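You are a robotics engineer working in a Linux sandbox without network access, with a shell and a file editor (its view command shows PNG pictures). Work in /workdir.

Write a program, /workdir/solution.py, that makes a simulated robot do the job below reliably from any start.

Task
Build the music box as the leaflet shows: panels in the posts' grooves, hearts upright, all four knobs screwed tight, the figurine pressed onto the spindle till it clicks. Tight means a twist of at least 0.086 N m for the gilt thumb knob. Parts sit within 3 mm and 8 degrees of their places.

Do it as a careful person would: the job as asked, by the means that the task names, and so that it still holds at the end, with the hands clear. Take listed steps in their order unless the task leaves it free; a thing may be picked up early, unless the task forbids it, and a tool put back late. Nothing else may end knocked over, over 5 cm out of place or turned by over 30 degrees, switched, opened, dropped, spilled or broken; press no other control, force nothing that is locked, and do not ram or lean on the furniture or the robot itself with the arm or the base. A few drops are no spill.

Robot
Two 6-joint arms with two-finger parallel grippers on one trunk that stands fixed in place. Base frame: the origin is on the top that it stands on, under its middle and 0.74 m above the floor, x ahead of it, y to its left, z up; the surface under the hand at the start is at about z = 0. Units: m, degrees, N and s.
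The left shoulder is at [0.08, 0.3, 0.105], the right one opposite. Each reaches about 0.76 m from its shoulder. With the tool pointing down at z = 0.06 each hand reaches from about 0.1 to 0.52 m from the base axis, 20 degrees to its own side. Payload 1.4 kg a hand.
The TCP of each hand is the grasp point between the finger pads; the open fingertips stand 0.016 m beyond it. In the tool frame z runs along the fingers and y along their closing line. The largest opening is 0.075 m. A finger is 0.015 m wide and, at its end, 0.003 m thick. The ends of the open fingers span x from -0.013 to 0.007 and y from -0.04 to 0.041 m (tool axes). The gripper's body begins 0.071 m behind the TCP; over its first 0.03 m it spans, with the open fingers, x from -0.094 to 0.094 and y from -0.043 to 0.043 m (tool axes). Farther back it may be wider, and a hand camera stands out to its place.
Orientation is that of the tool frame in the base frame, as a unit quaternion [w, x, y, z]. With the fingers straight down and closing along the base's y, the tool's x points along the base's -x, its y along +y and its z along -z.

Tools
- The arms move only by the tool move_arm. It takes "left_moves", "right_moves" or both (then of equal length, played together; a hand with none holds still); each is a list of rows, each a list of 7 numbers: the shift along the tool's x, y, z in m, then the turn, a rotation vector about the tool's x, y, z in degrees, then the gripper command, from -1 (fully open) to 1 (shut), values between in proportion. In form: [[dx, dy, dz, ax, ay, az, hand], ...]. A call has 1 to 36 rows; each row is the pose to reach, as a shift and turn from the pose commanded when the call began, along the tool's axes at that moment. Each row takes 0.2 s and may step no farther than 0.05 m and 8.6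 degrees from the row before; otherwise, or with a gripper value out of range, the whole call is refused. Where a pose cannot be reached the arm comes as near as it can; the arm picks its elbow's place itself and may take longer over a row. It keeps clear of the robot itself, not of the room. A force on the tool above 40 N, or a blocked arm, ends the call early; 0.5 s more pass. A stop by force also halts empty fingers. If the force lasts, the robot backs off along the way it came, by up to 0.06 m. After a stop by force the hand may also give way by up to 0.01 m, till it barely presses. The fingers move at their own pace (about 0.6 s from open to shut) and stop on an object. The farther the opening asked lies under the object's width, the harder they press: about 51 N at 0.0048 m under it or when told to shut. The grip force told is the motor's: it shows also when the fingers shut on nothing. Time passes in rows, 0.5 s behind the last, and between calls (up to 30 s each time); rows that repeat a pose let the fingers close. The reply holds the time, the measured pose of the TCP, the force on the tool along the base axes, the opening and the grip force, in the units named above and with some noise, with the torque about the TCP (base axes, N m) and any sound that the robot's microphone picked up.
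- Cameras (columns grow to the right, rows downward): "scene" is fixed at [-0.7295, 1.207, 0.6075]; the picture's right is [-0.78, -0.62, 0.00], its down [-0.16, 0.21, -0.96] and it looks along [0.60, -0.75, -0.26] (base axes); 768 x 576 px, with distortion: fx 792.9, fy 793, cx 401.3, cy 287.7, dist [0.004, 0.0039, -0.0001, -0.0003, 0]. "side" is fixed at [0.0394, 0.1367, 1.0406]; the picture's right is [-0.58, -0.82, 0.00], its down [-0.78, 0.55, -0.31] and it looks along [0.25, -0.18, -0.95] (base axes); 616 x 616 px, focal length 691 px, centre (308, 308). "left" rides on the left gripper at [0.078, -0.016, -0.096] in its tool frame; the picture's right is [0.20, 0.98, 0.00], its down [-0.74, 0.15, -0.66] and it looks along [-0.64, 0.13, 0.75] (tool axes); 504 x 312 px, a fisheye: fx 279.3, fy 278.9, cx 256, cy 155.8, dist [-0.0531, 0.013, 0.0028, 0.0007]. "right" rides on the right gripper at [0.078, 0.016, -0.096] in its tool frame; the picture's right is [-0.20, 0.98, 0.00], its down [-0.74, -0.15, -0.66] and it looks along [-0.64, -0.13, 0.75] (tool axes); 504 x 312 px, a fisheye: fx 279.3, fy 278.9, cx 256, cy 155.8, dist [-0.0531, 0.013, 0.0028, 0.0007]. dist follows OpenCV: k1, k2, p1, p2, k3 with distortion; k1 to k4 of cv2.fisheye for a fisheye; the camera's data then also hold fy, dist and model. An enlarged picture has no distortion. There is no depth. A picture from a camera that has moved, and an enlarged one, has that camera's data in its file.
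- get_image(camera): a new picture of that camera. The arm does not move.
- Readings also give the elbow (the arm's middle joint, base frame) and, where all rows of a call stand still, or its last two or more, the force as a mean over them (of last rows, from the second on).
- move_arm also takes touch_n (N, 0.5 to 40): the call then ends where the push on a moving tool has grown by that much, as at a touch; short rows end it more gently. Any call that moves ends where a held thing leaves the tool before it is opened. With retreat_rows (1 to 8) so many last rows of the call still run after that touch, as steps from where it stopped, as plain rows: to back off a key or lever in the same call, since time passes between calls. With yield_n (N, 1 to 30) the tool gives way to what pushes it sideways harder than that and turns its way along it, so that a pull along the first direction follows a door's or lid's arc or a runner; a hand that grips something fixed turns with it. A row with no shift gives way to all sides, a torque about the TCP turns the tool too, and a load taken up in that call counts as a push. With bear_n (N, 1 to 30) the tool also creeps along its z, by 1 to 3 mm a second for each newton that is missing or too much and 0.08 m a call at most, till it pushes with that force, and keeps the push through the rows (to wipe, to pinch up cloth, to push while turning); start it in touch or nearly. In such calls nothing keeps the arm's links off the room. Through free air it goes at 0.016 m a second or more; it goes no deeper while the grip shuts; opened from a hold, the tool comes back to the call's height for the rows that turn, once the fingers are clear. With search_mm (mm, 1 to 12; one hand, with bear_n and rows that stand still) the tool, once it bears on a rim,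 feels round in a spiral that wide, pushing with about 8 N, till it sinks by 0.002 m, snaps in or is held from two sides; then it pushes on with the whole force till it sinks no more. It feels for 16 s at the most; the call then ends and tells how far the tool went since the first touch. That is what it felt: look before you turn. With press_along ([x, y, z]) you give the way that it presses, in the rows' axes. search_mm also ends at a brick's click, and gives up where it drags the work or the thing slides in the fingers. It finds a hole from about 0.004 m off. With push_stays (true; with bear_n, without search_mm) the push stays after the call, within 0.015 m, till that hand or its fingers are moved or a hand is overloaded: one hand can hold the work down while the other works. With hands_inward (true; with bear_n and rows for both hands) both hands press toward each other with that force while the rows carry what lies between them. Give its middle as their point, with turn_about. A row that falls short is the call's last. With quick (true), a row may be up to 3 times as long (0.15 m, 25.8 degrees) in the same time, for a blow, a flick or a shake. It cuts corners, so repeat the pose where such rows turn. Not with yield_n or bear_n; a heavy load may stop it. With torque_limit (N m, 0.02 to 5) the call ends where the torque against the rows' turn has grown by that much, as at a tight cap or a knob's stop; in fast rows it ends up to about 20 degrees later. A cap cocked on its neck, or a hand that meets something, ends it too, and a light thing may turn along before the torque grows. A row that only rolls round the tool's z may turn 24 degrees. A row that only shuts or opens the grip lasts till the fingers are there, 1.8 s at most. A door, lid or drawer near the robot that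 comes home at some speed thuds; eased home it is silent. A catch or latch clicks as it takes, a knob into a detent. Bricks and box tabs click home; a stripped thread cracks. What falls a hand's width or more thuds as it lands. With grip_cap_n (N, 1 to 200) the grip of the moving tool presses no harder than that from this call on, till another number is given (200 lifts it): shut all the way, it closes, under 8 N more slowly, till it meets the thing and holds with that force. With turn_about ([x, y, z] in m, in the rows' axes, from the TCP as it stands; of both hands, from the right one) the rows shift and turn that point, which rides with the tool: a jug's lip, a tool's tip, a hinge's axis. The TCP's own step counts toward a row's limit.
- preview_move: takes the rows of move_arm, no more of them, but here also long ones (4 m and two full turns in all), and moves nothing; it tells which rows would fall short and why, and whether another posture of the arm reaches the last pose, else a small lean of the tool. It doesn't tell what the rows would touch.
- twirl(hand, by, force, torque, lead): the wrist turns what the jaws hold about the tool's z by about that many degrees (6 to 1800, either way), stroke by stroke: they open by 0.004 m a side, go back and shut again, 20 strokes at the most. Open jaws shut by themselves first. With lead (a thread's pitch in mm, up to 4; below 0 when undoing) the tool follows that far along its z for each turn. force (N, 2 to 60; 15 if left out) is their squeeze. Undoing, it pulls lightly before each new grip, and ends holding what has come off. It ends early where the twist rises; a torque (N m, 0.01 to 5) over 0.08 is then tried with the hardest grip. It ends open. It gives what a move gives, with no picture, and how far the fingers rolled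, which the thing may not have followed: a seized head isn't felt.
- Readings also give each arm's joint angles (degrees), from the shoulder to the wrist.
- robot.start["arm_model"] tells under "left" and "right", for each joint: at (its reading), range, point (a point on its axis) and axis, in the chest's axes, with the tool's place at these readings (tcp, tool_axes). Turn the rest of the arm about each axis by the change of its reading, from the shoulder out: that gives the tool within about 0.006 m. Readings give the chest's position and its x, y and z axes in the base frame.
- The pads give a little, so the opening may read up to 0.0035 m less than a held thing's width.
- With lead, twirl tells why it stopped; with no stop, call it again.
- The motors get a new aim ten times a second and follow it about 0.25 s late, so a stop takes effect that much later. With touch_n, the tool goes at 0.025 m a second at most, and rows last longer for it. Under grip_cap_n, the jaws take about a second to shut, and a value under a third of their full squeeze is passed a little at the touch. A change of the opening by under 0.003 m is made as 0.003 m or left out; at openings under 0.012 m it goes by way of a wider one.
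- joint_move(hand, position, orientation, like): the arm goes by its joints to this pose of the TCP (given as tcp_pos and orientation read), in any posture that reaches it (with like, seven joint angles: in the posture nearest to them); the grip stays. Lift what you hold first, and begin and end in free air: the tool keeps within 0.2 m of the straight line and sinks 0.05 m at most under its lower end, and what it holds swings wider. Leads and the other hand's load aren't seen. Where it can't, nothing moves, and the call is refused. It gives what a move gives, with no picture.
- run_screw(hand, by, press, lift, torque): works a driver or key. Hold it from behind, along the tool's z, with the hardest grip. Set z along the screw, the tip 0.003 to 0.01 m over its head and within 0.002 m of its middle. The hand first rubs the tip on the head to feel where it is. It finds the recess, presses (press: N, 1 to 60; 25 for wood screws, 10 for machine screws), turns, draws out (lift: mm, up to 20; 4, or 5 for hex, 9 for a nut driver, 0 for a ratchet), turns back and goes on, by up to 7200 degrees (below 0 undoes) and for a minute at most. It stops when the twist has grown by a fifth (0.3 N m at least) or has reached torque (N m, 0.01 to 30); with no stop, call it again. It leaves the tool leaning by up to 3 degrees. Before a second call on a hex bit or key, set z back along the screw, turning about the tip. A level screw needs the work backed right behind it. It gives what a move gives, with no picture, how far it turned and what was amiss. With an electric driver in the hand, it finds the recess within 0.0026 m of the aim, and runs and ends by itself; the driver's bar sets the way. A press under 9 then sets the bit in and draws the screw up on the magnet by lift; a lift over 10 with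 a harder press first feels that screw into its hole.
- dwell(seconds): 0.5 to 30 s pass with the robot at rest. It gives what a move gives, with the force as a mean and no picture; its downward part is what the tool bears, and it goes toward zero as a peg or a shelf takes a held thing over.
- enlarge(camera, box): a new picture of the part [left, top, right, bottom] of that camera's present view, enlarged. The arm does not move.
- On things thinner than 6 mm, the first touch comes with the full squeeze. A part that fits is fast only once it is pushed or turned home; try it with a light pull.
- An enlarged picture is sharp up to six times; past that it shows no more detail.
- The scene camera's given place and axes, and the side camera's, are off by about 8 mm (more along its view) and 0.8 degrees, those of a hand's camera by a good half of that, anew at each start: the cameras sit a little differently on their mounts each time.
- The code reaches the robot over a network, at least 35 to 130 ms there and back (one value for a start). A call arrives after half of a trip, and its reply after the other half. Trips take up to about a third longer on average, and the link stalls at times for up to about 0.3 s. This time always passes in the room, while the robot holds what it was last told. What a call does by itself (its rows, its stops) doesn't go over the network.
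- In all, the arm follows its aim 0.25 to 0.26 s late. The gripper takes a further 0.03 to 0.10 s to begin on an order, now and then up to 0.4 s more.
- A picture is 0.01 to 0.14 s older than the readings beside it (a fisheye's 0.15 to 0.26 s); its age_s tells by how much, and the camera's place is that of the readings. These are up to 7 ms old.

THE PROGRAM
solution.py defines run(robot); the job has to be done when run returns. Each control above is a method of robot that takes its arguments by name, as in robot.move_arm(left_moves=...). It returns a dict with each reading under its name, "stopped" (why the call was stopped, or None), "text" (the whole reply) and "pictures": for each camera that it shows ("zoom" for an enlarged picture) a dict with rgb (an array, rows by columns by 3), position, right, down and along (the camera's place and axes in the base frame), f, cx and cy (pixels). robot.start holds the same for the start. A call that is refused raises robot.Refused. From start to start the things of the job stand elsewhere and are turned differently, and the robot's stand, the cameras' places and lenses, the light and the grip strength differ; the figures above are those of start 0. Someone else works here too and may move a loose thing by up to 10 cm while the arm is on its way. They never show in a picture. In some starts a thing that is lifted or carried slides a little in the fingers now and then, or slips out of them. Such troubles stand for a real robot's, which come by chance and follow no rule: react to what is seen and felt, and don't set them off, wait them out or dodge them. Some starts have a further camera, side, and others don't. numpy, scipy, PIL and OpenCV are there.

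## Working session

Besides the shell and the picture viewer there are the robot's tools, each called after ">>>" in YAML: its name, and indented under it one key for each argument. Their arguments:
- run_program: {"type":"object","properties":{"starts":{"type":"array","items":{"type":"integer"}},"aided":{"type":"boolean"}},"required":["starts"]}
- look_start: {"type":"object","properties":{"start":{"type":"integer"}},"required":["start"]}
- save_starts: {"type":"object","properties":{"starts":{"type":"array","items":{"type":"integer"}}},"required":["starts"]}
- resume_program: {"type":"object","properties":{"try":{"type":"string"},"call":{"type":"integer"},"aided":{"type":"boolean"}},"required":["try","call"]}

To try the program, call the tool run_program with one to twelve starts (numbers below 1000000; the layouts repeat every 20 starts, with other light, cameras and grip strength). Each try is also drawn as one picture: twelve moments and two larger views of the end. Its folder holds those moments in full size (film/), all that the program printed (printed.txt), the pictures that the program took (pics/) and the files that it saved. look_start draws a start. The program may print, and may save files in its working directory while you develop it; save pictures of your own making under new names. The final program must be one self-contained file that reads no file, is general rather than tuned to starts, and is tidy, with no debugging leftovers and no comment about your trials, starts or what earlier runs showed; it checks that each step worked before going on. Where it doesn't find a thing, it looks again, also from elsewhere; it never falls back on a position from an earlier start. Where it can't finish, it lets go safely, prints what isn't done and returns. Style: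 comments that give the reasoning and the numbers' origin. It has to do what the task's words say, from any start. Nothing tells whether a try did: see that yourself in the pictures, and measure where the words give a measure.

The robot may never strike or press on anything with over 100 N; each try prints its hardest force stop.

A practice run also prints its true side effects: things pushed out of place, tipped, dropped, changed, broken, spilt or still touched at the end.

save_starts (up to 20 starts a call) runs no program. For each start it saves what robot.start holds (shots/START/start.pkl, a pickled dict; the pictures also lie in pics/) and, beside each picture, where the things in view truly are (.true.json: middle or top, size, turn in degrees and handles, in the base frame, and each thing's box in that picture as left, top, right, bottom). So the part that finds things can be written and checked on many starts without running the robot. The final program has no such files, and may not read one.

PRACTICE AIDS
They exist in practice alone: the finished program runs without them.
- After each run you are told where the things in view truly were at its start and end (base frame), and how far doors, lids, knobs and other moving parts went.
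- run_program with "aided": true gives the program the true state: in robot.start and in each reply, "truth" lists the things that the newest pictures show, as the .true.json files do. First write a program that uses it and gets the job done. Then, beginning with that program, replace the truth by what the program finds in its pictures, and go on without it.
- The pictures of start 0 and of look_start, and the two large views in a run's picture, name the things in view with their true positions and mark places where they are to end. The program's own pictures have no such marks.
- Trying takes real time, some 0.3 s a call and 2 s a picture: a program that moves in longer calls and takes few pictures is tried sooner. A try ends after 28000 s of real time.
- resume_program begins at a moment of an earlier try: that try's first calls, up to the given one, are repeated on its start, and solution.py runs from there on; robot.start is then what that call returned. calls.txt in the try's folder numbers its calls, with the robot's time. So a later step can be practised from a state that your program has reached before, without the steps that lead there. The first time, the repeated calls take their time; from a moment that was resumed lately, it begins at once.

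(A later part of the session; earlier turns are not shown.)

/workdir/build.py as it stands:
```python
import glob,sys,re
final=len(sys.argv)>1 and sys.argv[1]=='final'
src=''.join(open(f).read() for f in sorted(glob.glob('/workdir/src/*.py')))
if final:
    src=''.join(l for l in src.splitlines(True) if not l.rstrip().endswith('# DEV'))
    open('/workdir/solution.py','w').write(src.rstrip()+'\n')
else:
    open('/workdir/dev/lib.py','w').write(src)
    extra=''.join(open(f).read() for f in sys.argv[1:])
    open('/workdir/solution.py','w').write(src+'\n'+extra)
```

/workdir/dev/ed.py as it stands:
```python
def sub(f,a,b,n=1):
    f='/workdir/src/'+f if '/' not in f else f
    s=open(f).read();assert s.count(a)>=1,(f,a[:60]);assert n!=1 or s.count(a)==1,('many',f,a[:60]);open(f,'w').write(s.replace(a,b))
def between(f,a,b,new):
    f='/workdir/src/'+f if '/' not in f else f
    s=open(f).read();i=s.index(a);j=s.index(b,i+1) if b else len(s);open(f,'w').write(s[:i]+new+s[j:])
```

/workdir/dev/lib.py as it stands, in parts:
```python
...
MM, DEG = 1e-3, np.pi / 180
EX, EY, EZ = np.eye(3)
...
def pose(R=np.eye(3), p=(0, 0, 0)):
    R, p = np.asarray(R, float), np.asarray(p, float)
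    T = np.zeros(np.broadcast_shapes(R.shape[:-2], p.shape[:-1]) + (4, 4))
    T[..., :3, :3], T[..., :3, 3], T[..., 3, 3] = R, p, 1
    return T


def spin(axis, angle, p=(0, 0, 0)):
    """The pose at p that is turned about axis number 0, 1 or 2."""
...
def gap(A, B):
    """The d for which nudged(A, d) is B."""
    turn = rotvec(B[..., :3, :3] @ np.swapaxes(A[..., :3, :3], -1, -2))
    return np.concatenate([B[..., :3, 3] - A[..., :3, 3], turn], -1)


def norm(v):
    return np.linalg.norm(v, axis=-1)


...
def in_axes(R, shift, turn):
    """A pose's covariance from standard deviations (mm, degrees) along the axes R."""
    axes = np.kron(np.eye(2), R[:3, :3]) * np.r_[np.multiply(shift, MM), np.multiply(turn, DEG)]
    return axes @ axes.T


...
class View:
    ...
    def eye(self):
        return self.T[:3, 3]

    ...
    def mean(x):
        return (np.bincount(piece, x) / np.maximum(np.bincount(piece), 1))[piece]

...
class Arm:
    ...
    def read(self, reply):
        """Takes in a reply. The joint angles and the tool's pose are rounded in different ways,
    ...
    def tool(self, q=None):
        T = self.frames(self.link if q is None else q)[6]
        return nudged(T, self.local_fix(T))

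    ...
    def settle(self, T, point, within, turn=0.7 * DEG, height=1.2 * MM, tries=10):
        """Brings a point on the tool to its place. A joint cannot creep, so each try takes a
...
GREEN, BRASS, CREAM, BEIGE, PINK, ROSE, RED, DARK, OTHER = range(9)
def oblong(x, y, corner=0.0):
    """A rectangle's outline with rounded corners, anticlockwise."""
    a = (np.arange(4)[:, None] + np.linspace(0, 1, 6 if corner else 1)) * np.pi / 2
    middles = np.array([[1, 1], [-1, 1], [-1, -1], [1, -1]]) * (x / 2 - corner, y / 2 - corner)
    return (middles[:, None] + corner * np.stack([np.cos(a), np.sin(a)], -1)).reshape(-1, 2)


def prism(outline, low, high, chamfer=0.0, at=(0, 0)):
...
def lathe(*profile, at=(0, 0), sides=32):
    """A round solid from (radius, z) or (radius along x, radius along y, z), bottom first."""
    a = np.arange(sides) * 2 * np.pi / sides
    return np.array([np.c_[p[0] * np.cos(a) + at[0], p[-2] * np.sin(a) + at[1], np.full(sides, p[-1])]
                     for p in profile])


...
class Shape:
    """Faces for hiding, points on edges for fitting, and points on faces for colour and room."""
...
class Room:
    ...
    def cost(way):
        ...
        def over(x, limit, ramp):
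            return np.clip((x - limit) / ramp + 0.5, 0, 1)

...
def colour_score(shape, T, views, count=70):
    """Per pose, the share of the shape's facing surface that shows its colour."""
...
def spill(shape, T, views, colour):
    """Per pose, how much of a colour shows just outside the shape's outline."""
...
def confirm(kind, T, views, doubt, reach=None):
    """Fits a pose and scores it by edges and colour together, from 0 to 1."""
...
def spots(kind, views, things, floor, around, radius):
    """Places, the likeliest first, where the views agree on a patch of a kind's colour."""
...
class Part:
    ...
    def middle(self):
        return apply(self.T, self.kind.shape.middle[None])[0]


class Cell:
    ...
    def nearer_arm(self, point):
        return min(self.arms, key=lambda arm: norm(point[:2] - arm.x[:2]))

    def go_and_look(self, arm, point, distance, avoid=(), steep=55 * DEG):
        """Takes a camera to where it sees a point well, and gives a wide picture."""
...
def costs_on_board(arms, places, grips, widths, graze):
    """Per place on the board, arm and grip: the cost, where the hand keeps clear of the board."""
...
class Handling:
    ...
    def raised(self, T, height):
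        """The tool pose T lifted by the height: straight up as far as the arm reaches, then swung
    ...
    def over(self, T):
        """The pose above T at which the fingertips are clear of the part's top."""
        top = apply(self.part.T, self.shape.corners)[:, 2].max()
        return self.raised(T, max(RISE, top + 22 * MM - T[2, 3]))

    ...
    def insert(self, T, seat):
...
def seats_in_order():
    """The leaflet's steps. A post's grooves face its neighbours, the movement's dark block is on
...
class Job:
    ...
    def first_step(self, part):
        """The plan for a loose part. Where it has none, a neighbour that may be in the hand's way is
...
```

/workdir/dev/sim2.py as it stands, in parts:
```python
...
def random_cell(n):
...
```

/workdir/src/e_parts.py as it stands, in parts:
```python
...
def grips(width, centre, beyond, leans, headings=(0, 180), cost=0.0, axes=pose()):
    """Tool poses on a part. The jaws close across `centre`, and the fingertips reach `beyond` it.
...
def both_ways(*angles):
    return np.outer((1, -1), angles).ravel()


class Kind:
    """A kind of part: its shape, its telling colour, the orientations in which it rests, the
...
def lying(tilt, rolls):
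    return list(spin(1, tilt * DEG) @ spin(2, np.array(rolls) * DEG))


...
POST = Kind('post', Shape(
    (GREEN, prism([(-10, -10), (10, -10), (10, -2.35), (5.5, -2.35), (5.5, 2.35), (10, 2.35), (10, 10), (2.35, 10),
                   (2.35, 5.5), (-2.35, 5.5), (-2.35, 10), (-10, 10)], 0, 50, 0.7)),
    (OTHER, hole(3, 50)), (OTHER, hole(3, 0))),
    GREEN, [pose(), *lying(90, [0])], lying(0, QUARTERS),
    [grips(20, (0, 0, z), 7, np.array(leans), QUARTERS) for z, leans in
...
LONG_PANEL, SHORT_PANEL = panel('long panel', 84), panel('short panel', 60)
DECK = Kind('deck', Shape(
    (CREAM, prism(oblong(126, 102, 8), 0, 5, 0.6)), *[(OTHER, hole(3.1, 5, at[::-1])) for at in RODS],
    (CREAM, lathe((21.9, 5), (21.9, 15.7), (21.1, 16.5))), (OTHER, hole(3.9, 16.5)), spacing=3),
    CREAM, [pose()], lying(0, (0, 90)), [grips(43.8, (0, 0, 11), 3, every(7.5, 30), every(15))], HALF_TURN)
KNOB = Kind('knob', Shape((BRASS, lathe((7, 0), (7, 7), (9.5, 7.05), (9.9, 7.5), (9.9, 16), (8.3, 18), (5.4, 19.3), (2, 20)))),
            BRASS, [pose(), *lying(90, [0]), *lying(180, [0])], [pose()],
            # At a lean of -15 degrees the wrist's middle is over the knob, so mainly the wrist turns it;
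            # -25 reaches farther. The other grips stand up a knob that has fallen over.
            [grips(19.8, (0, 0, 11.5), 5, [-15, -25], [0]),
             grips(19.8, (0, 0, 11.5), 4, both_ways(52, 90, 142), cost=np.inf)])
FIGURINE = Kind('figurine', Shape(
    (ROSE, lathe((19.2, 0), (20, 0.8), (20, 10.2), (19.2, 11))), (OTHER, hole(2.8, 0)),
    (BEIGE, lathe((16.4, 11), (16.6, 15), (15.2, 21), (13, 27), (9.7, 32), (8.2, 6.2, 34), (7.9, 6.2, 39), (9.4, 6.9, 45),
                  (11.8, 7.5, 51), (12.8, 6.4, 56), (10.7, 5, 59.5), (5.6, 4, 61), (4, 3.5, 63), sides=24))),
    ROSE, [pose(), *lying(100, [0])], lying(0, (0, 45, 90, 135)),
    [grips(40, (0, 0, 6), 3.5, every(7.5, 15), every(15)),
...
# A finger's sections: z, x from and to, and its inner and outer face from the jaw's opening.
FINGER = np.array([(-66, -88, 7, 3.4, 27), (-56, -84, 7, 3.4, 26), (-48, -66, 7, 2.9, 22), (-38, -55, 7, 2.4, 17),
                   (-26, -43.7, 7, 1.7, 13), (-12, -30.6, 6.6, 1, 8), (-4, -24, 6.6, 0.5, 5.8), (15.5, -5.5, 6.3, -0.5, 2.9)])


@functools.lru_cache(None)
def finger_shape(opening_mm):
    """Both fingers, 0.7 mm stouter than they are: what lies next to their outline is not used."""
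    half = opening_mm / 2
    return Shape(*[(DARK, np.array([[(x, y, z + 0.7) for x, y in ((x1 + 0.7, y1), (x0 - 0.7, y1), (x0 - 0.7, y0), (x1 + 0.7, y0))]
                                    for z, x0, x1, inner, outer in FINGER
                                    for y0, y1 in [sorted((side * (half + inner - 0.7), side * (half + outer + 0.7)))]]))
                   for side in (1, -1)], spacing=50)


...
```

```bash
cd /workdir && cat src/g_find.py; python3 build.py final; awk 'length>120{print FILENAME": "FNR": "length}' solution.py | wc -l; python3 -m pyflakes solution.py 2>&1 | head; grep -n "DEV\|view.hand\|\.n\b" solution.py | head
```

```text
# ---------------------------------------------------------------------------------------------
# Finding parts: colour proposes poses, and edges fix and confirm them.

SURE, LIKELY, DOUBTFUL = 0.45, 0.36, 0.25  # a well seen part scores 0.45 to 0.7, lookalikes in the clutter less


def tints(view):
    """Per pixel, how well it suits each colour. Colours are taken relative to the board's blue,
    which removes the camera's cast; `rosy` does not change between warm and cool light."""
    if view.tints is None:
        r, g, b = np.moveaxis(np.log(view.soft + 2) - view.board_colour, -1, 0)
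        yellow = g - b
        rosy = r - g - yellow / 2

        def over(x, limit, ramp):
            return np.clip((x - limit) / ramp + 0.5, 0, 1)

        # Shadows are lit by the wooden table, so cream and green turn yellower where they are dark.
        shade = np.clip(0.3 - g, 0, 1)
        warm = over(yellow, 0.14, 0.1)
        view.tints = warm * 0.25 + 0.75 * np.float32([
            over(-rosy, -0.045, 0.05) * over(yellow, 0.22, 0.1) * over(0.15 * shade - yellow, -0.62, 0.2),
            over(-rosy, -0.09, 0.06) * over(yellow, 0.55, 0.25),
            over(rosy, 0.04, 0.04) * over(-rosy, -0.2, 0.06) * warm * over(0.2 * shade - yellow, -0.31, 0.1)
            * over(g, -0.6, 0.4),
            over(rosy, 0.09, 0.05) * over(-rosy, -0.26, 0.06) * warm * over(0.15 * shade - yellow, -0.36, 0.14),
            over(rosy, 0.19, 0.08), over(rosy, 0.25, 0.1), over(rosy, 0.72, 0.25), over(-g, 0.45, 0.6),
            0.3 + 0.7 * warm * over(g, -0.6, 0.6)])
        # Cream is so bright that it may come out plain white.
        view.tints[CREAM] = np.maximum(view.tints[CREAM], over(view.soft[..., 0], 249, 8))
    return view.tints


def fingers_in(view):
    return finger_shape(round(view.width / MM)), view.tool


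def clear_of_fingers(view):
    if view.clear is None:
        shape, T = fingers_in(view)
        view.clear = np.ones(view.blue.shape, np.float32)
        for quad in view.project(apply(T, shape.quads)):
            cv2.fillConvexPoly(view.clear, np.int32(np.clip(quad, -4000, 4000)), 0)
    return view.clear


def nearness(view, points):
    """A view's say about points: it falls off with their distance."""
    return np.clip((0.42 - norm(points - view.eye)) / 0.15, 0, 1)


def colour_score(shape, T, views, count=70):
    """Per pose, the share of the shape's facing surface that shows its colour."""
    points, normals = apply(T, shape.skin[:count]), shape.skin_normal[:count] @ np.swapaxes(T[..., :3, :3], -1, -2)
    good = total = 0
    for view, others in views:
        uv = view.project(points)
        weight = np.maximum((unit(view.eye - points) * normals).sum(-1), 0) * nearness(view, points)
        weight = weight * sample(clear_of_fingers(view), uv)
        if others:
            weight = weight * unhidden(view, points, others)
        for colour in set(shape.skin_colour[:count]):
            mine = shape.skin_colour[:count] == colour
            good = good + (weight[..., mine] * sample(tints(view)[colour], uv[..., mine, :])).sum(-1)
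        total = total + weight.sum(-1)
    return good / (total + 0.015 * count)


def spill(shape, T, views, colour):
    """Per pose, how much of a colour shows just outside the shape's outline."""
    k = shape.outer
    R = np.swapaxes(T[..., :3, :3], -1, -2)
    points, left, right = apply(T, shape.edge[k]), shape.left[k] @ R, shape.right[k] @ R
    seen = total = 0
    for view, _ in views:
        ray = unit(view.eye - points)
        out = unit(np.cross(ray, shape.run[k] @ R))
        uv = view.project(points + out * np.sign((out * (left + right)).sum(-1, keepdims=True)) * 0.12 * shape.radius)
        weight = ((ray * left).sum(-1) * (ray * right).sum(-1) < 0) * sample(clear_of_fingers(view), uv)
        seen, total = seen + (weight * sample(tints(view)[colour], uv)).sum(-1), total + weight.sum(-1)
    return seen / (total + 1)


def showing(views, point, things, most=4):
    """The views that show a point best, each with the things that may hide it."""
    def merit(view):
        uv = view.project(point + 12 * MM * np.vstack([np.eye(3), -np.eye(3)]))
        return sample(clear_of_fingers(view), uv).mean() * nearness(view, point) * view.f / norm(point - view.eye)

    close = [(shape, T) for shape, T in things if norm(apply(T, shape.middle[None])[0] - point) < shape.radius + 0.15]
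    return [(view, [fingers_in(view), *close]) for view in sorted(views, key=merit)[::-1][:most] if merit(view) > 0]


def groove_turns(T, views):
    """By how many quarter turns a post's grooves lie otherwise than at the pose T. A groove's edges
    are faint, but along the middle of its face, and as a notch in the ends, the brightness differs
    by a fifth or more from that on both sides; on a plain face it does so by 3 % at most."""
    across = np.linspace(-7.5, 7.5, 21)
    middle, sides = abs(across) < 2.7, abs(across) > 3.7
    faces = [(EX, 10, np.linspace(4, 46, 16), 1), (EZ, np.linspace(6.5, 8.8, 4), 50, 0.6), (-EZ, np.linspace(6.5, 8.8, 4), 0, 0.6)]
    grooved = np.zeros(4)
    for (view, others), (k, turned), (normal, x, z, weight) in itertools.product(views, enumerate(T @ POST.lookalikes), faces):
        strips = apply(turned, np.stack(np.broadcast_arrays(np.c_[x], across, np.c_[z]), -1) * MM)
        shown = unhidden(view, strips, others).all(1)
        if shown.any() and unit(view.eye - strips.mean((0, 1))) @ turned[:3, :3] @ normal > 0.1:
            profile = sample(view.light, view.project(strips[shown])).mean(0)
            profile = profile - np.polyval(np.polyfit(across[sides], profile[sides], 1), across)
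            contrast = np.sqrt(np.mean(profile[middle] ** 2)) - np.sqrt(np.mean(profile[sides] ** 2))
            grooved[k] += weight * shown.mean() * np.clip(contrast / 0.1 - 1, -1, 1)
    return int(np.argmax(grooved + np.roll(grooved, -1) + (0.5, 0, 0, 0)))


def comb_turns(T, views):
    """The same for a movement's comb. It mirrors its surroundings and may be as dark as the block
    opposite, but its teeth, 2 mm apart, make its top three times as rough or more."""
    top = np.stack(np.broadcast_arrays(np.c_[np.linspace(-18, -15.3, 4)], np.arange(-13, 13.1, 0.25), 15.9), -1) * MM
    toothed = np.zeros(2)
    for (view, others), (k, turned) in itertools.product(views, enumerate(T @ MOVEMENT.lookalikes)):
        strips = apply(turned, top)
        shown = unhidden(view, strips, [(MOVEMENT.shape, T), *others]).all(0)
        shown = shown[:-8] & shown[4:-4] & shown[8:]
        if shown.any():
            profile = sample(view.light, view.project(strips)).mean(0)
            roughness = np.median(abs(profile[:-8] - 2 * profile[4:-4] + profile[8:])[shown])
            resolved = np.clip(view.f / norm(view.eye - T[:3, 3]) * MM - 1, 0, 1)  # from 1 to 2 pixels per mm
            toothed[k] += shown.mean() * np.clip(roughness / 0.15 - 1, -resolved, 1)
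    return 2 * (toothed[1] > toothed[0] + 0.1)


def button_turns(T, views):
    """The same for the figurine's four buttons. They make the middle of its front redder than the
    sides by 30 % or more; on its back that is 6 % at most."""
    z = np.arange(37, 50.6, 0.5)
    front = np.stack(np.broadcast_arrays(np.c_[np.linspace(-5, 5, 21)], np.interp(z, (39, 51), (7, 8.3)), z), -1) * MM
    buttoned = np.zeros(2)
    for (view, others), (k, turned) in itertools.product(views, enumerate(T @ FIGURINE.twins)):
        strips = apply(turned, front)
        facing = unit(view.eye - strips.mean((0, 1))) @ turned[:3, 1] > 0.3
        if facing and unhidden(view, strips, [(FIGURINE.shape, T), *others]).mean() > 0.75:
            r, g, _ = np.log(sample(view.soft, view.project(strips)) + 4).mean(1).T
            buttoned[k] += np.clip(((r - g)[4:-4].max() - np.median(r - g)) / 0.14 - 1, -1, 1)
    return 2 * (buttoned[1] > buttoned[0] + 0.3)


FINE_MARKS = {POST: groove_turns, MOVEMENT: comb_turns, FIGURINE: button_turns}


def confirm(kind, T, views, doubt, reach=None):
    """Fits a pose and scores it by edges and colour together, from 0 to 1."""
    T, edges = fit(kind.shape, T, views, doubt, reach)
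    if kind in FINE_MARKS and edges > DOUBTFUL and (turns := FINE_MARKS[kind](T, views)):
        T, edges = fit(kind.shape, T @ spin(2, turns * 90 * DEG), views, doubt, 1.5 * MM)
    own = [(view, [(kind.shape, T), *others]) for view, others in views]
    return edges * colour_score(kind.shape, T, own, 200), T


def laid_flat(kind, T):
    """The pose nearest to T in which the part rests flat on the board or table."""
    middle = apply(T, kind.shape.middle[None])[0]
    R = rot(np.cross(T[:3, :3] @ kind.nearest_rest(T)[2, :3], EZ)) @ T[:3, :3]
    return moved(kind.grounded(pose(R)), np.r_[middle[:2], ground(middle)])


def best_fit(kind, T, views, doubt, turned=True):
    """Fits a loose part that is within `doubt` mm of T: resting flat, as most do, and free to lean.
    It may also try the turns that change the part's looks only a little: they tell its front."""
    flat, results = laid_flat(kind, T), []
    if norm(apply(flat, kind.shape.corners) - apply(T, kind.shape.corners)).max() < 9 * MM:
        covariance = in_axes(np.eye(3), (doubt, doubt, 0.4), (0.7, 0.7, 3 * doubt))
        score, found = confirm(kind, flat, views, covariance)
        results.append((score + 0.04, found, covariance))
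    covariance = in_axes(np.eye(3), [doubt] * 3, [3 * doubt] * 3)
    results.append((*confirm(kind, T, views, covariance), covariance))
    _, T, covariance = max(results, key=lambda result: result[0])
    turns = kind.lookalikes if turned and kind not in (POST, MOVEMENT) else kind.lookalikes[:1]
    results = [confirm(kind, T @ turn, views, covariance, 1.5 * MM) for turn in turns]
    score, T = max(results, key=lambda result: result[0] + 0.02 * (result is results[0]))
    # One picture leaves the distance in doubt, but nothing lies below the table.
    corners = apply(T, kind.shape.corners)
    return score, moved(T, max(ground(corners).min() - corners[:, 2].min() - 1 * MM, 0) * EZ)


def spots(kind, views, things, floor, around, radius):
    """Places, the likeliest first, where the views agree on a patch of a kind's colour."""
    step = 4 * MM
    x, y = np.meshgrid(np.arange(-0.32, 0.24, step), np.arange(-0.66, 0.52, step), indexing='ij')
    size = np.sort(np.ptp(kind.telling, axis=0))[1]
    places = np.stack([x, y, -floor.clearance(np.stack([x, y, 0 * x], -1), 0)], -1)
    votes = 0
    for height in {round(apply(R, kind.telling)[:, 2].mean(), 3) for R in kind.rests}:
        points = places + height * EZ
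        good = total = 0
        for view in views:
            uv = view.project(points)
            weight = nearness(view, points) * sample(clear_of_fingers(view), uv)
            good, total = good + weight * np.maximum(sample(tints(view)[kind.colour], uv) - 0.25, 0), total + weight
        agreed = good / (total + 0.2)
        patch, surround = (cv2.GaussianBlur(agreed, (0, 0), k * size / step) for k in (0.2, 0.8))
        votes = np.maximum(votes, patch - surround)
    if around is not None:
        votes *= np.hypot(x - around[0], y - around[1]) < radius
    votes *= (x < LEAFLET_FOOT) | (abs(y) > LEAFLET_HALF + 0.04)
    while votes.max() > 0.04:
        best = np.unravel_index(votes.argmax(), votes.shape)
        spot = places[best] + 0.015 * EZ
        if not covered(spot, things):
            yield spot
        votes *= np.hypot(x - x[best], y - y[best]) > 0.7 * size


def guesses(kind, spot, views, room, rng):
    """Per way of resting, the poses near a spot that suit the colours best. A random search that
    lets each pose down on what lies under it, so parts may also lean on an edge."""
    shape, size = kind.shape, np.ptp(kind.telling, axis=0).max() / 2
    touch = np.vstack([shape.corners[::len(shape.corners) // 60 + 1], shape.skin[:60]])
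    views = [(view, []) for view, _ in views[:3]]
    upright = [R for R in kind.rests if R[2, 2] > 0.9]
    for rests in (upright, [R for R in kind.rests if R[2, 2] <= 0.9]):
        if not rests:
            continue
        T = spin(2, rng.uniform(-np.pi, np.pi, 500), spot) @ np.array(rests)[rng.integers(len(rests), size=500)]
        T = moved(T, rng.normal(0, 0.5 * size, (500, 3)))
        for scale in (1, 0.6, 0.4, 0.25, 0.15):
            T = moved(T, -room.clearance(apply(T, touch), 0).min(1)[:, None] * EZ)
            astray = norm(apply(T, kind.telling).mean(1)[:, :2] - spot[:2]) > size + 6 * MM
            best = T[np.argsort(astray + 0.5 * spill(shape, T, views, kind.colour) - colour_score(shape, T, views))[:25]]
            T = np.repeat(best, 10, 0)
            step = rng.normal(size=(250, 6)) * spread(0.4 * size, 25 * DEG) * scale
            step[:, 3:5] *= (rng.random((250, 1)) < 0.3) * (rests is not upright)
            step[::10] = 0
            T = nudged(T @ pose(p=shape.middle), step) @ pose(p=-shape.middle)
        yield best[0]
        apart = norm(apply(best, shape.corners[::7]) - apply(best[0], shape.corners[::7])).max(1)
        if len(kind.lookalikes) > 1 or kind.colour == RED:
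            yield best[np.argmax(apart > 0.5 * shape.radius)]


def covered(point, things):
    """Whether a point lies in the box of a known part, which then is what was seen there."""
    return any((abs(apply(inv(T), point[None]) - shape.middle) < np.ptp(shape.corners, axis=0) / 2 + 2 * MM).all()
               for shape, T in things if shape not in (PLINTH, STAND, DECK.shape))


def search(family, count, views, things, room, rng, around=None, radius=None):
    """Up to `count` parts that are not among the things yet, as (score, pose, kind). The kinds of
    a family look so much alike that only the last fit tells them apart."""
    things, sure, unsure, first = list(things), [], [], family[0]

    def new(T):
        afloat = abs(room.clearance(apply(T, first.shape.corners), 0).min()) > 12 * MM
        return not afloat and not covered(apply(T, first.shape.middle[None])[0], things)

    # The guesses are random, so the likeliest spots that are left get further chances.
    rounds = [itertools.islice(spots(first, views, things, room, around, radius), n) for n in (2 * count + 24, 6, 4, 4, 3, 3)]
    for spot in itertools.chain(*rounds):
        seen = showing(views, spot, things)
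        rough = [confirm(first, T, seen, np.diag(spread(3 * MM, 12 * DEG) ** 2), 0.2 * first.shape.radius)
                 for T in guesses(first, spot, seen, room, rng) if new(T) and colour_score(first.shape, T, seen) > 0.45]
        if rough:
            T = max(rough, key=lambda result: result[0])[1]
            seen = showing(views, apply(T, first.shape.middle[None])[0], things)
            found = score, T, kind = max(((*best_fit(kind, T, seen, 2), kind) for kind in family),
                                         key=lambda result: result[0])
            if score > SURE and new(T):
                sure.append(found)
                things.append((kind.shape, T))
            elif score > DOUBTFUL:
                unsure.append(found)
        if len(sure) == count:
            break
    for score, T, kind in sorted(unsure, key=lambda result: -result[0]):
        if len(sure) < count and new(T):
            sure.append((score, T, kind))
            things.append((kind.shape, T))
    return sure
17
python3.13: No module named pyflakes
```

```bash
cd /workdir && cat > /tmp/e3.py <<'E'
import sys
sys.path.insert(0,'dev')
from ed import *
s=open('src/a_base.py').read()
head='''"""Builds the music box in the leaflet's order: movement, posts, long and short panels, deck, four
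knobs, figurine.

The parts fit to some tenths of a millimetre, while the arms' readings are degrees off and their
joints stick. So everything is measured with the hand cameras, against the grid of the board on
which the kit lies:

  1. Both arms survey the board. The pictures calibrate the arms and show where the parts lie.
  2. For each part a planner picks an arm and a grip, and where needed a stop on the board to
     stand the part up or to pass it to the other hand.
  3. The part is measured once more before it is gripped, then in the hand, and is lined up with
     its guide in the same way. It is wiggled in, since only moving joints give way to a chamfer.
  4. Each part is looked at in its place; a knob's twist and the figurine's click must be felt.

A part that has been moved or dropped is sought again, and its step is repeated. Lengths are in
metres and angles in radians unless a comment says otherwise.
"""
'''
if not s.startswith('"""'): open('src/a_base.py','w').write(head+s)
E
python3 /tmp/e3.py; for f in src/[a-k]*.py; do awk -v f=$f 'length>120 && !/# DEV$/{print f":"FNR": "$0}' $f; done
```

```text
src/e_parts.py:75:     edgewise = [(46, length / 2, spin(1, side * 90 * DEG, (0, 0, 23 * MM))) for side in (1, -1)] + [(length, 46, pose())]
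src/e_parts.py:86:     (DARK, prism(oblong(6.2, 29.6), 3.9, 15.9, at=(16.6, 0))), (OTHER, prism(oblong(6.2, 29.6), 3.9, 15.9, at=(-16.6, 0)))),
src/e_parts.py:100: KNOB = Kind('knob', Shape((BRASS, lathe((7, 0), (7, 7), (9.5, 7.05), (9.9, 7.5), (9.9, 16), (8.3, 18), (5.4, 19.3), (2, 20)))),
src/e_parts.py:108:     (BEIGE, lathe((16.4, 11), (16.6, 15), (15.2, 21), (13, 27), (9.7, 32), (8.2, 6.2, 34), (7.9, 6.2, 39), (9.4, 6.9, 45),
src/e_parts.py:130:                    (-26, -43.7, 7, 1.7, 13), (-12, -30.6, 6.6, 1, 8), (-4, -24, 6.6, 0.5, 5.8), (15.5, -5.5, 6.3, -0.5, 2.9)])
src/e_parts.py:137:     return Shape(*[(DARK, np.array([[(x, y, z + 0.7) for x, y in ((x1 + 0.7, y1), (x0 - 0.7, y1), (x0 - 0.7, y0), (x1 + 0.7, y0))]
src/e_parts.py:139:                                     for y0, y1 in [sorted((side * (half + inner - 0.7), side * (half + outer + 0.7)))]]))
src/g_find.py:101:     faces = [(EX, 10, np.linspace(4, 46, 16), 1), (EZ, np.linspace(6.5, 8.8, 4), 50, 0.6), (-EZ, np.linspace(6.5, 8.8, 4), 0, 0.6)]
src/g_find.py:103:     for (view, others), (k, turned), (normal, x, z, weight) in itertools.product(views, enumerate(T @ POST.lookalikes), faces):
src/g_find.py:227:             best = T[np.argsort(astray + 0.5 * spill(shape, T, views, kind.colour) - colour_score(shape, T, views))[:25]]
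src/g_find.py:255:     rounds = [itertools.islice(spots(first, views, things, room, around, radius), n) for n in (2 * count + 24, 6, 4, 4, 3, 3)]
src/h_cell.py:189:                     views.append(self.go_and_look(self.nearer_arm(point), point, distance, [v.eye for v in views], 62 * DEG))
src/i_plan.py:150:         again = costs_on_board(arms, rests, grips, widths, graze - allowed) if abs(places - rests).max() > 0 else cost.copy()
src/j_hand.py:88:         arm.settle(self.raised(T, arm.tool()[2, 3] - T[2, 3]), 16 * MM * EZ, (opening - width) / 8, 3 * DEG, 5 * MM, tries=4)
src/j_hand.py:249:             posts = sorted((p for p in cell.parts if p.kind is POST and p.seat), key=lambda p: norm(p.middle - T[:3, 3]))[:2]
src/j_hand.py:275:         fits = [confirm(self.kind, start, views, in_axes(np.eye(3), (0.5, 0.5, 2), (1, 1, 6)), 2.5 * MM) for start in starts]
src/j_hand.py:289:             return rises.mean() < 1.3 * MM and rises.max() < 2 * MM and (self.kind.round or abs(gap(T, found)[5]) < 5 * DEG)
```

```bash
cd /workdir && cp -r src /tmp/src_before_tidy && cat > /tmp/e4.py <<'E'
import sys
sys.path.insert(0,'dev')
from ed import *
sub('e_parts.py','''    edgewise = [(46, length / 2, spin(1, side * 90 * DEG, (0, 0, 23 * MM))) for side in (1, -1)] + [(length, 46, pose())]
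''','''    edgewise = [(46, length / 2, spin(1, side * 90 * DEG, (0, 0, 23 * MM))) for side in (1, -1)]
    edgewise.append((length, 46, pose()))
''')
sub('e_parts.py','''    (DARK, prism(oblong(6.2, 29.6), 3.9, 15.9, at=(16.6, 0))), (OTHER, prism(oblong(6.2, 29.6), 3.9, 15.9, at=(-16.6, 0)))),''',
'''    (DARK, prism(oblong(6.2, 29.6), 3.9, 15.9, at=(16.6, 0))),
    (OTHER, prism(oblong(6.2, 29.6), 3.9, 15.9, at=(-16.6, 0)))),''')
sub('e_parts.py','''KNOB = Kind('knob', Shape((BRASS, lathe((7, 0), (7, 7), (9.5, 7.05), (9.9, 7.5), (9.9, 16), (8.3, 18), (5.4, 19.3), (2, 20)))),
            BRASS, [pose(), *lying(90, [0]), *lying(180, [0])], [pose()],
            # At a lean of -15 degrees the wrist's middle is over the knob, so mainly the wrist turns it;
            # -25 reaches farther. The other grips stand up a knob that has fallen over.
            [grips(19.8, (0, 0, 11.5), 5, [-15, -25], [0]),
             grips(19.8, (0, 0, 11.5), 4, both_ways(52, 90, 142), cost=np.inf)])''',
'''KNOB = Kind('knob', Shape(
    (BRASS, lathe((7, 0), (7, 7), (9.5, 7.05), (9.9, 7.5), (9.9, 16), (8.3, 18), (5.4, 19.3), (2, 20)))),
    BRASS, [pose(), *lying(90, [0]), *lying(180, [0])], [pose()],
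    # At a lean of -15 degrees the wrist's middle is over the knob, so mainly the wrist turns it;
    # -25 reaches farther. The other grips stand up a knob that has fallen over.
    [grips(19.8, (0, 0, 11.5), 5, [-15, -25], [0]), grips(19.8, (0, 0, 11.5), 4, both_ways(52, 90, 142), cost=np.inf)])''')
sub('e_parts.py','''    (BEIGE, lathe((16.4, 11), (16.6, 15), (15.2, 21), (13, 27), (9.7, 32), (8.2, 6.2, 34), (7.9, 6.2, 39), (9.4, 6.9, 45),
                  (11.8, 7.5, 51), (12.8, 6.4, 56), (10.7, 5, 59.5), (5.6, 4, 61), (4, 3.5, 63), sides=24))),''',
'''    (BEIGE, lathe((16.4, 11), (16.6, 15), (15.2, 21), (13, 27), (9.7, 32), (8.2, 6.2, 34), (7.9, 6.2, 39),
                  (9.4, 6.9, 45), (11.8, 7.5, 51), (12.8, 6.4, 56), (10.7, 5, 59.5), (5.6, 4, 61), (4, 3.5, 63),
                  sides=24))),''')
sub('e_parts.py','''FINGER = np.array([(-66, -88, 7, 3.4, 27), (-56, -84, 7, 3.4, 26), (-48, -66, 7, 2.9, 22), (-38, -55, 7, 2.4, 17),
                   (-26, -43.7, 7, 1.7, 13), (-12, -30.6, 6.6, 1, 8), (-4, -24, 6.6, 0.5, 5.8), (15.5, -5.5, 6.3, -0.5, 2.9)])''',
'''FINGER = np.array([
    (-66, -88, 7, 3.4, 27), (-56, -84, 7, 3.4, 26), (-48, -66, 7, 2.9, 22), (-38, -55, 7, 2.4, 17),
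    (-26, -43.7, 7, 1.7, 13), (-12, -30.6, 6.6, 1, 8), (-4, -24, 6.6, 0.5, 5.8), (15.5, -5.5, 6.3, -0.5, 2.9)])''')
s=open('src/e_parts.py').read()
a=s.index('    half = opening_mm / 2\n    return Shape(');b=s.index('@functools.lru_cache(None)\ndef hand_points')
s=s[:a]+'''    z, x0, x1, inner, outer = (FINGER + 0.7 * np.array([1, -1, 1, -1, 1])).T
    fingers = []
    for side in (1, -1):
        y0, y1 = np.sort(side * (opening_mm / 2 + np.array([inner, outer])), 0)
        fingers.append((DARK, np.transpose([(x1, y1, z), (x0, y1, z), (x0, y0, z), (x1, y0, z)], (2, 0, 1))))
    return Shape(*fingers, spacing=50)


'''+s[b:]
open('src/e_parts.py','w').write(s)
sub('g_find.py','''    faces = [(EX, 10, np.linspace(4, 46, 16), 1), (EZ, np.linspace(6.5, 8.8, 4), 50, 0.6), (-EZ, np.linspace(6.5, 8.8, 4), 0, 0.6)]
    grooved = np.zeros(4)
    for (view, others), (k, turned), (normal, x, z, weight) in itertools.product(views, enumerate(T @ POST.lookalikes), faces):''',
'''    notch = np.linspace(6.5, 8.8, 4)
    faces = [(EX, 10, np.linspace(4, 46, 16), 1), (EZ, notch, 50, 0.6), (-EZ, notch, 0, 0.6)]
    grooved, turns = np.zeros(4), enumerate(T @ POST.lookalikes)
    for (view, others), (k, turned), (normal, x, z, weight) in itertools.product(views, turns, faces):''')
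sub('g_find.py','''            best = T[np.argsort(astray + 0.5 * spill(shape, T, views, kind.colour) - colour_score(shape, T, views))[:25]]
''','''            misfit = astray + 0.5 * spill(shape, T, views, kind.colour) - colour_score(shape, T, views)
            best = T[np.argsort(misfit)[:25]]
''')
sub('g_find.py','''    rounds = [itertools.islice(spots(first, views, things, room, around, radius), n) for n in (2 * count + 24, 6, 4, 4, 3, 3)]''',
'''    rounds = [itertools.islice(spots(first, views, things, room, around, radius), n)
              for n in (2 * count + 24, 6, 4, 4, 3, 3)]''')
sub('h_cell.py','''                    views.append(self.go_and_look(self.nearer_arm(point), point, distance, [v.eye for v in views], 62 * DEG))''',
'''                    eyes = [view.eye for view in views]
                    views.append(self.go_and_look(self.nearer_arm(point), point, distance, eyes, 62 * DEG))''')
sub('i_plan.py','''        again = costs_on_board(arms, rests, grips, widths, graze - allowed) if abs(places - rests).max() > 0 else cost.copy()
''','''        drops = abs(places - rests).max() > 0
        again = costs_on_board(arms, rests, grips, widths, graze - allowed) if drops else cost.copy()
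''')
sub('j_hand.py','''        arm.settle(self.raised(T, arm.tool()[2, 3] - T[2, 3]), 16 * MM * EZ, (opening - width) / 8, 3 * DEG, 5 * MM, tries=4)
''','''        above = self.raised(T, arm.tool()[2, 3] - T[2, 3])
        arm.settle(above, 16 * MM * EZ, (opening - width) / 8, 3 * DEG, 5 * MM, tries=4)
''')
sub('j_hand.py','''            posts = sorted((p for p in cell.parts if p.kind is POST and p.seat), key=lambda p: norm(p.middle - T[:3, 3]))[:2]
            grooves = []
            for post in posts:''','''            posts = [part for part in cell.parts if part.kind is POST and part.seat]
            grooves = []
            for post in sorted(posts, key=lambda post: norm(post.middle - T[:3, 3]))[:2]:''')
sub('j_hand.py','''        fits = [confirm(self.kind, start, views, in_axes(np.eye(3), (0.5, 0.5, 2), (1, 1, 6)), 2.5 * MM) for start in starts]
''','''        doubt = in_axes(np.eye(3), (0.5, 0.5, 2), (1, 1, 6))
        fits = [confirm(self.kind, start, views, doubt, 2.5 * MM) for start in starts]
''')
sub('j_hand.py','''            return rises.mean() < 1.3 * MM and rises.max() < 2 * MM and (self.kind.round or abs(gap(T, found)[5]) < 5 * DEG)
''','''            square = self.kind.round or abs(gap(T, found)[5]) < 5 * DEG
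            return square and rises.mean() < 1.3 * MM and rises.max() < 2 * MM
''')
E
python3 /tmp/e4.py && cp dev/lib.py /tmp/lib_old.py && python3 build.py && python3 - <<'E'
import sys,numpy as np
sys.path[:0]=['/tmp','/workdir/dev']
import lib_old as o, lib as n
for w in (0,20,75):
    print(np.abs(o.finger_shape(w).quads-n.finger_shape(w).quads).max())
for k in 'MOVEMENT POST LONG_PANEL SHORT_PANEL DECK KNOB FIGURINE'.split():
    a,b=getattr(o,k),getattr(n,k);print(k,len(a.grips),len(b.grips),np.abs(a.shape.quads-b.shape.quads).max(), a.grips.shape==b.grips.shape and np.abs(a.grips-b.grips).max())
E
cd dev && cat > t113.py <<'E'
from sim2 import *
c=random_cell(113)
j=Job.__new__(Job);j.cell=c;j.steps=seats_in_order()
part=min([p for p in c.parts if p.kind is KNOB],key=lambda p:norm(p.middle[:2]/MM-(-74,-260)))
r=j.first_step(part);print(r[0].kind.name,r[0].middle/MM,r[1].name,r[-1])
E
python3 t113.py; cd ..; python3 build.py final; awk 'length>120' solution.py | wc -l; wc -l solution.py; python3 -c "import ast;ast.parse(open('solution.py').read())"
```

```text
0.0
1.734723475976807e-18
6.938893903907228e-18
MOVEMENT 18 18 0.0 0.0
POST 224 144 0.0 False
LONG_PANEL 42 42 0.0 0.0
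SHORT_PANEL 50 50 0.0 0.0
DECK 216 216 0.0 0.0
KNOB 14 14 0.0 0.0
FIGURINE 600 600 0.0 0.0
figurine [ -45.5 -280.1   31.7] right None
0
2352 solution.py
```

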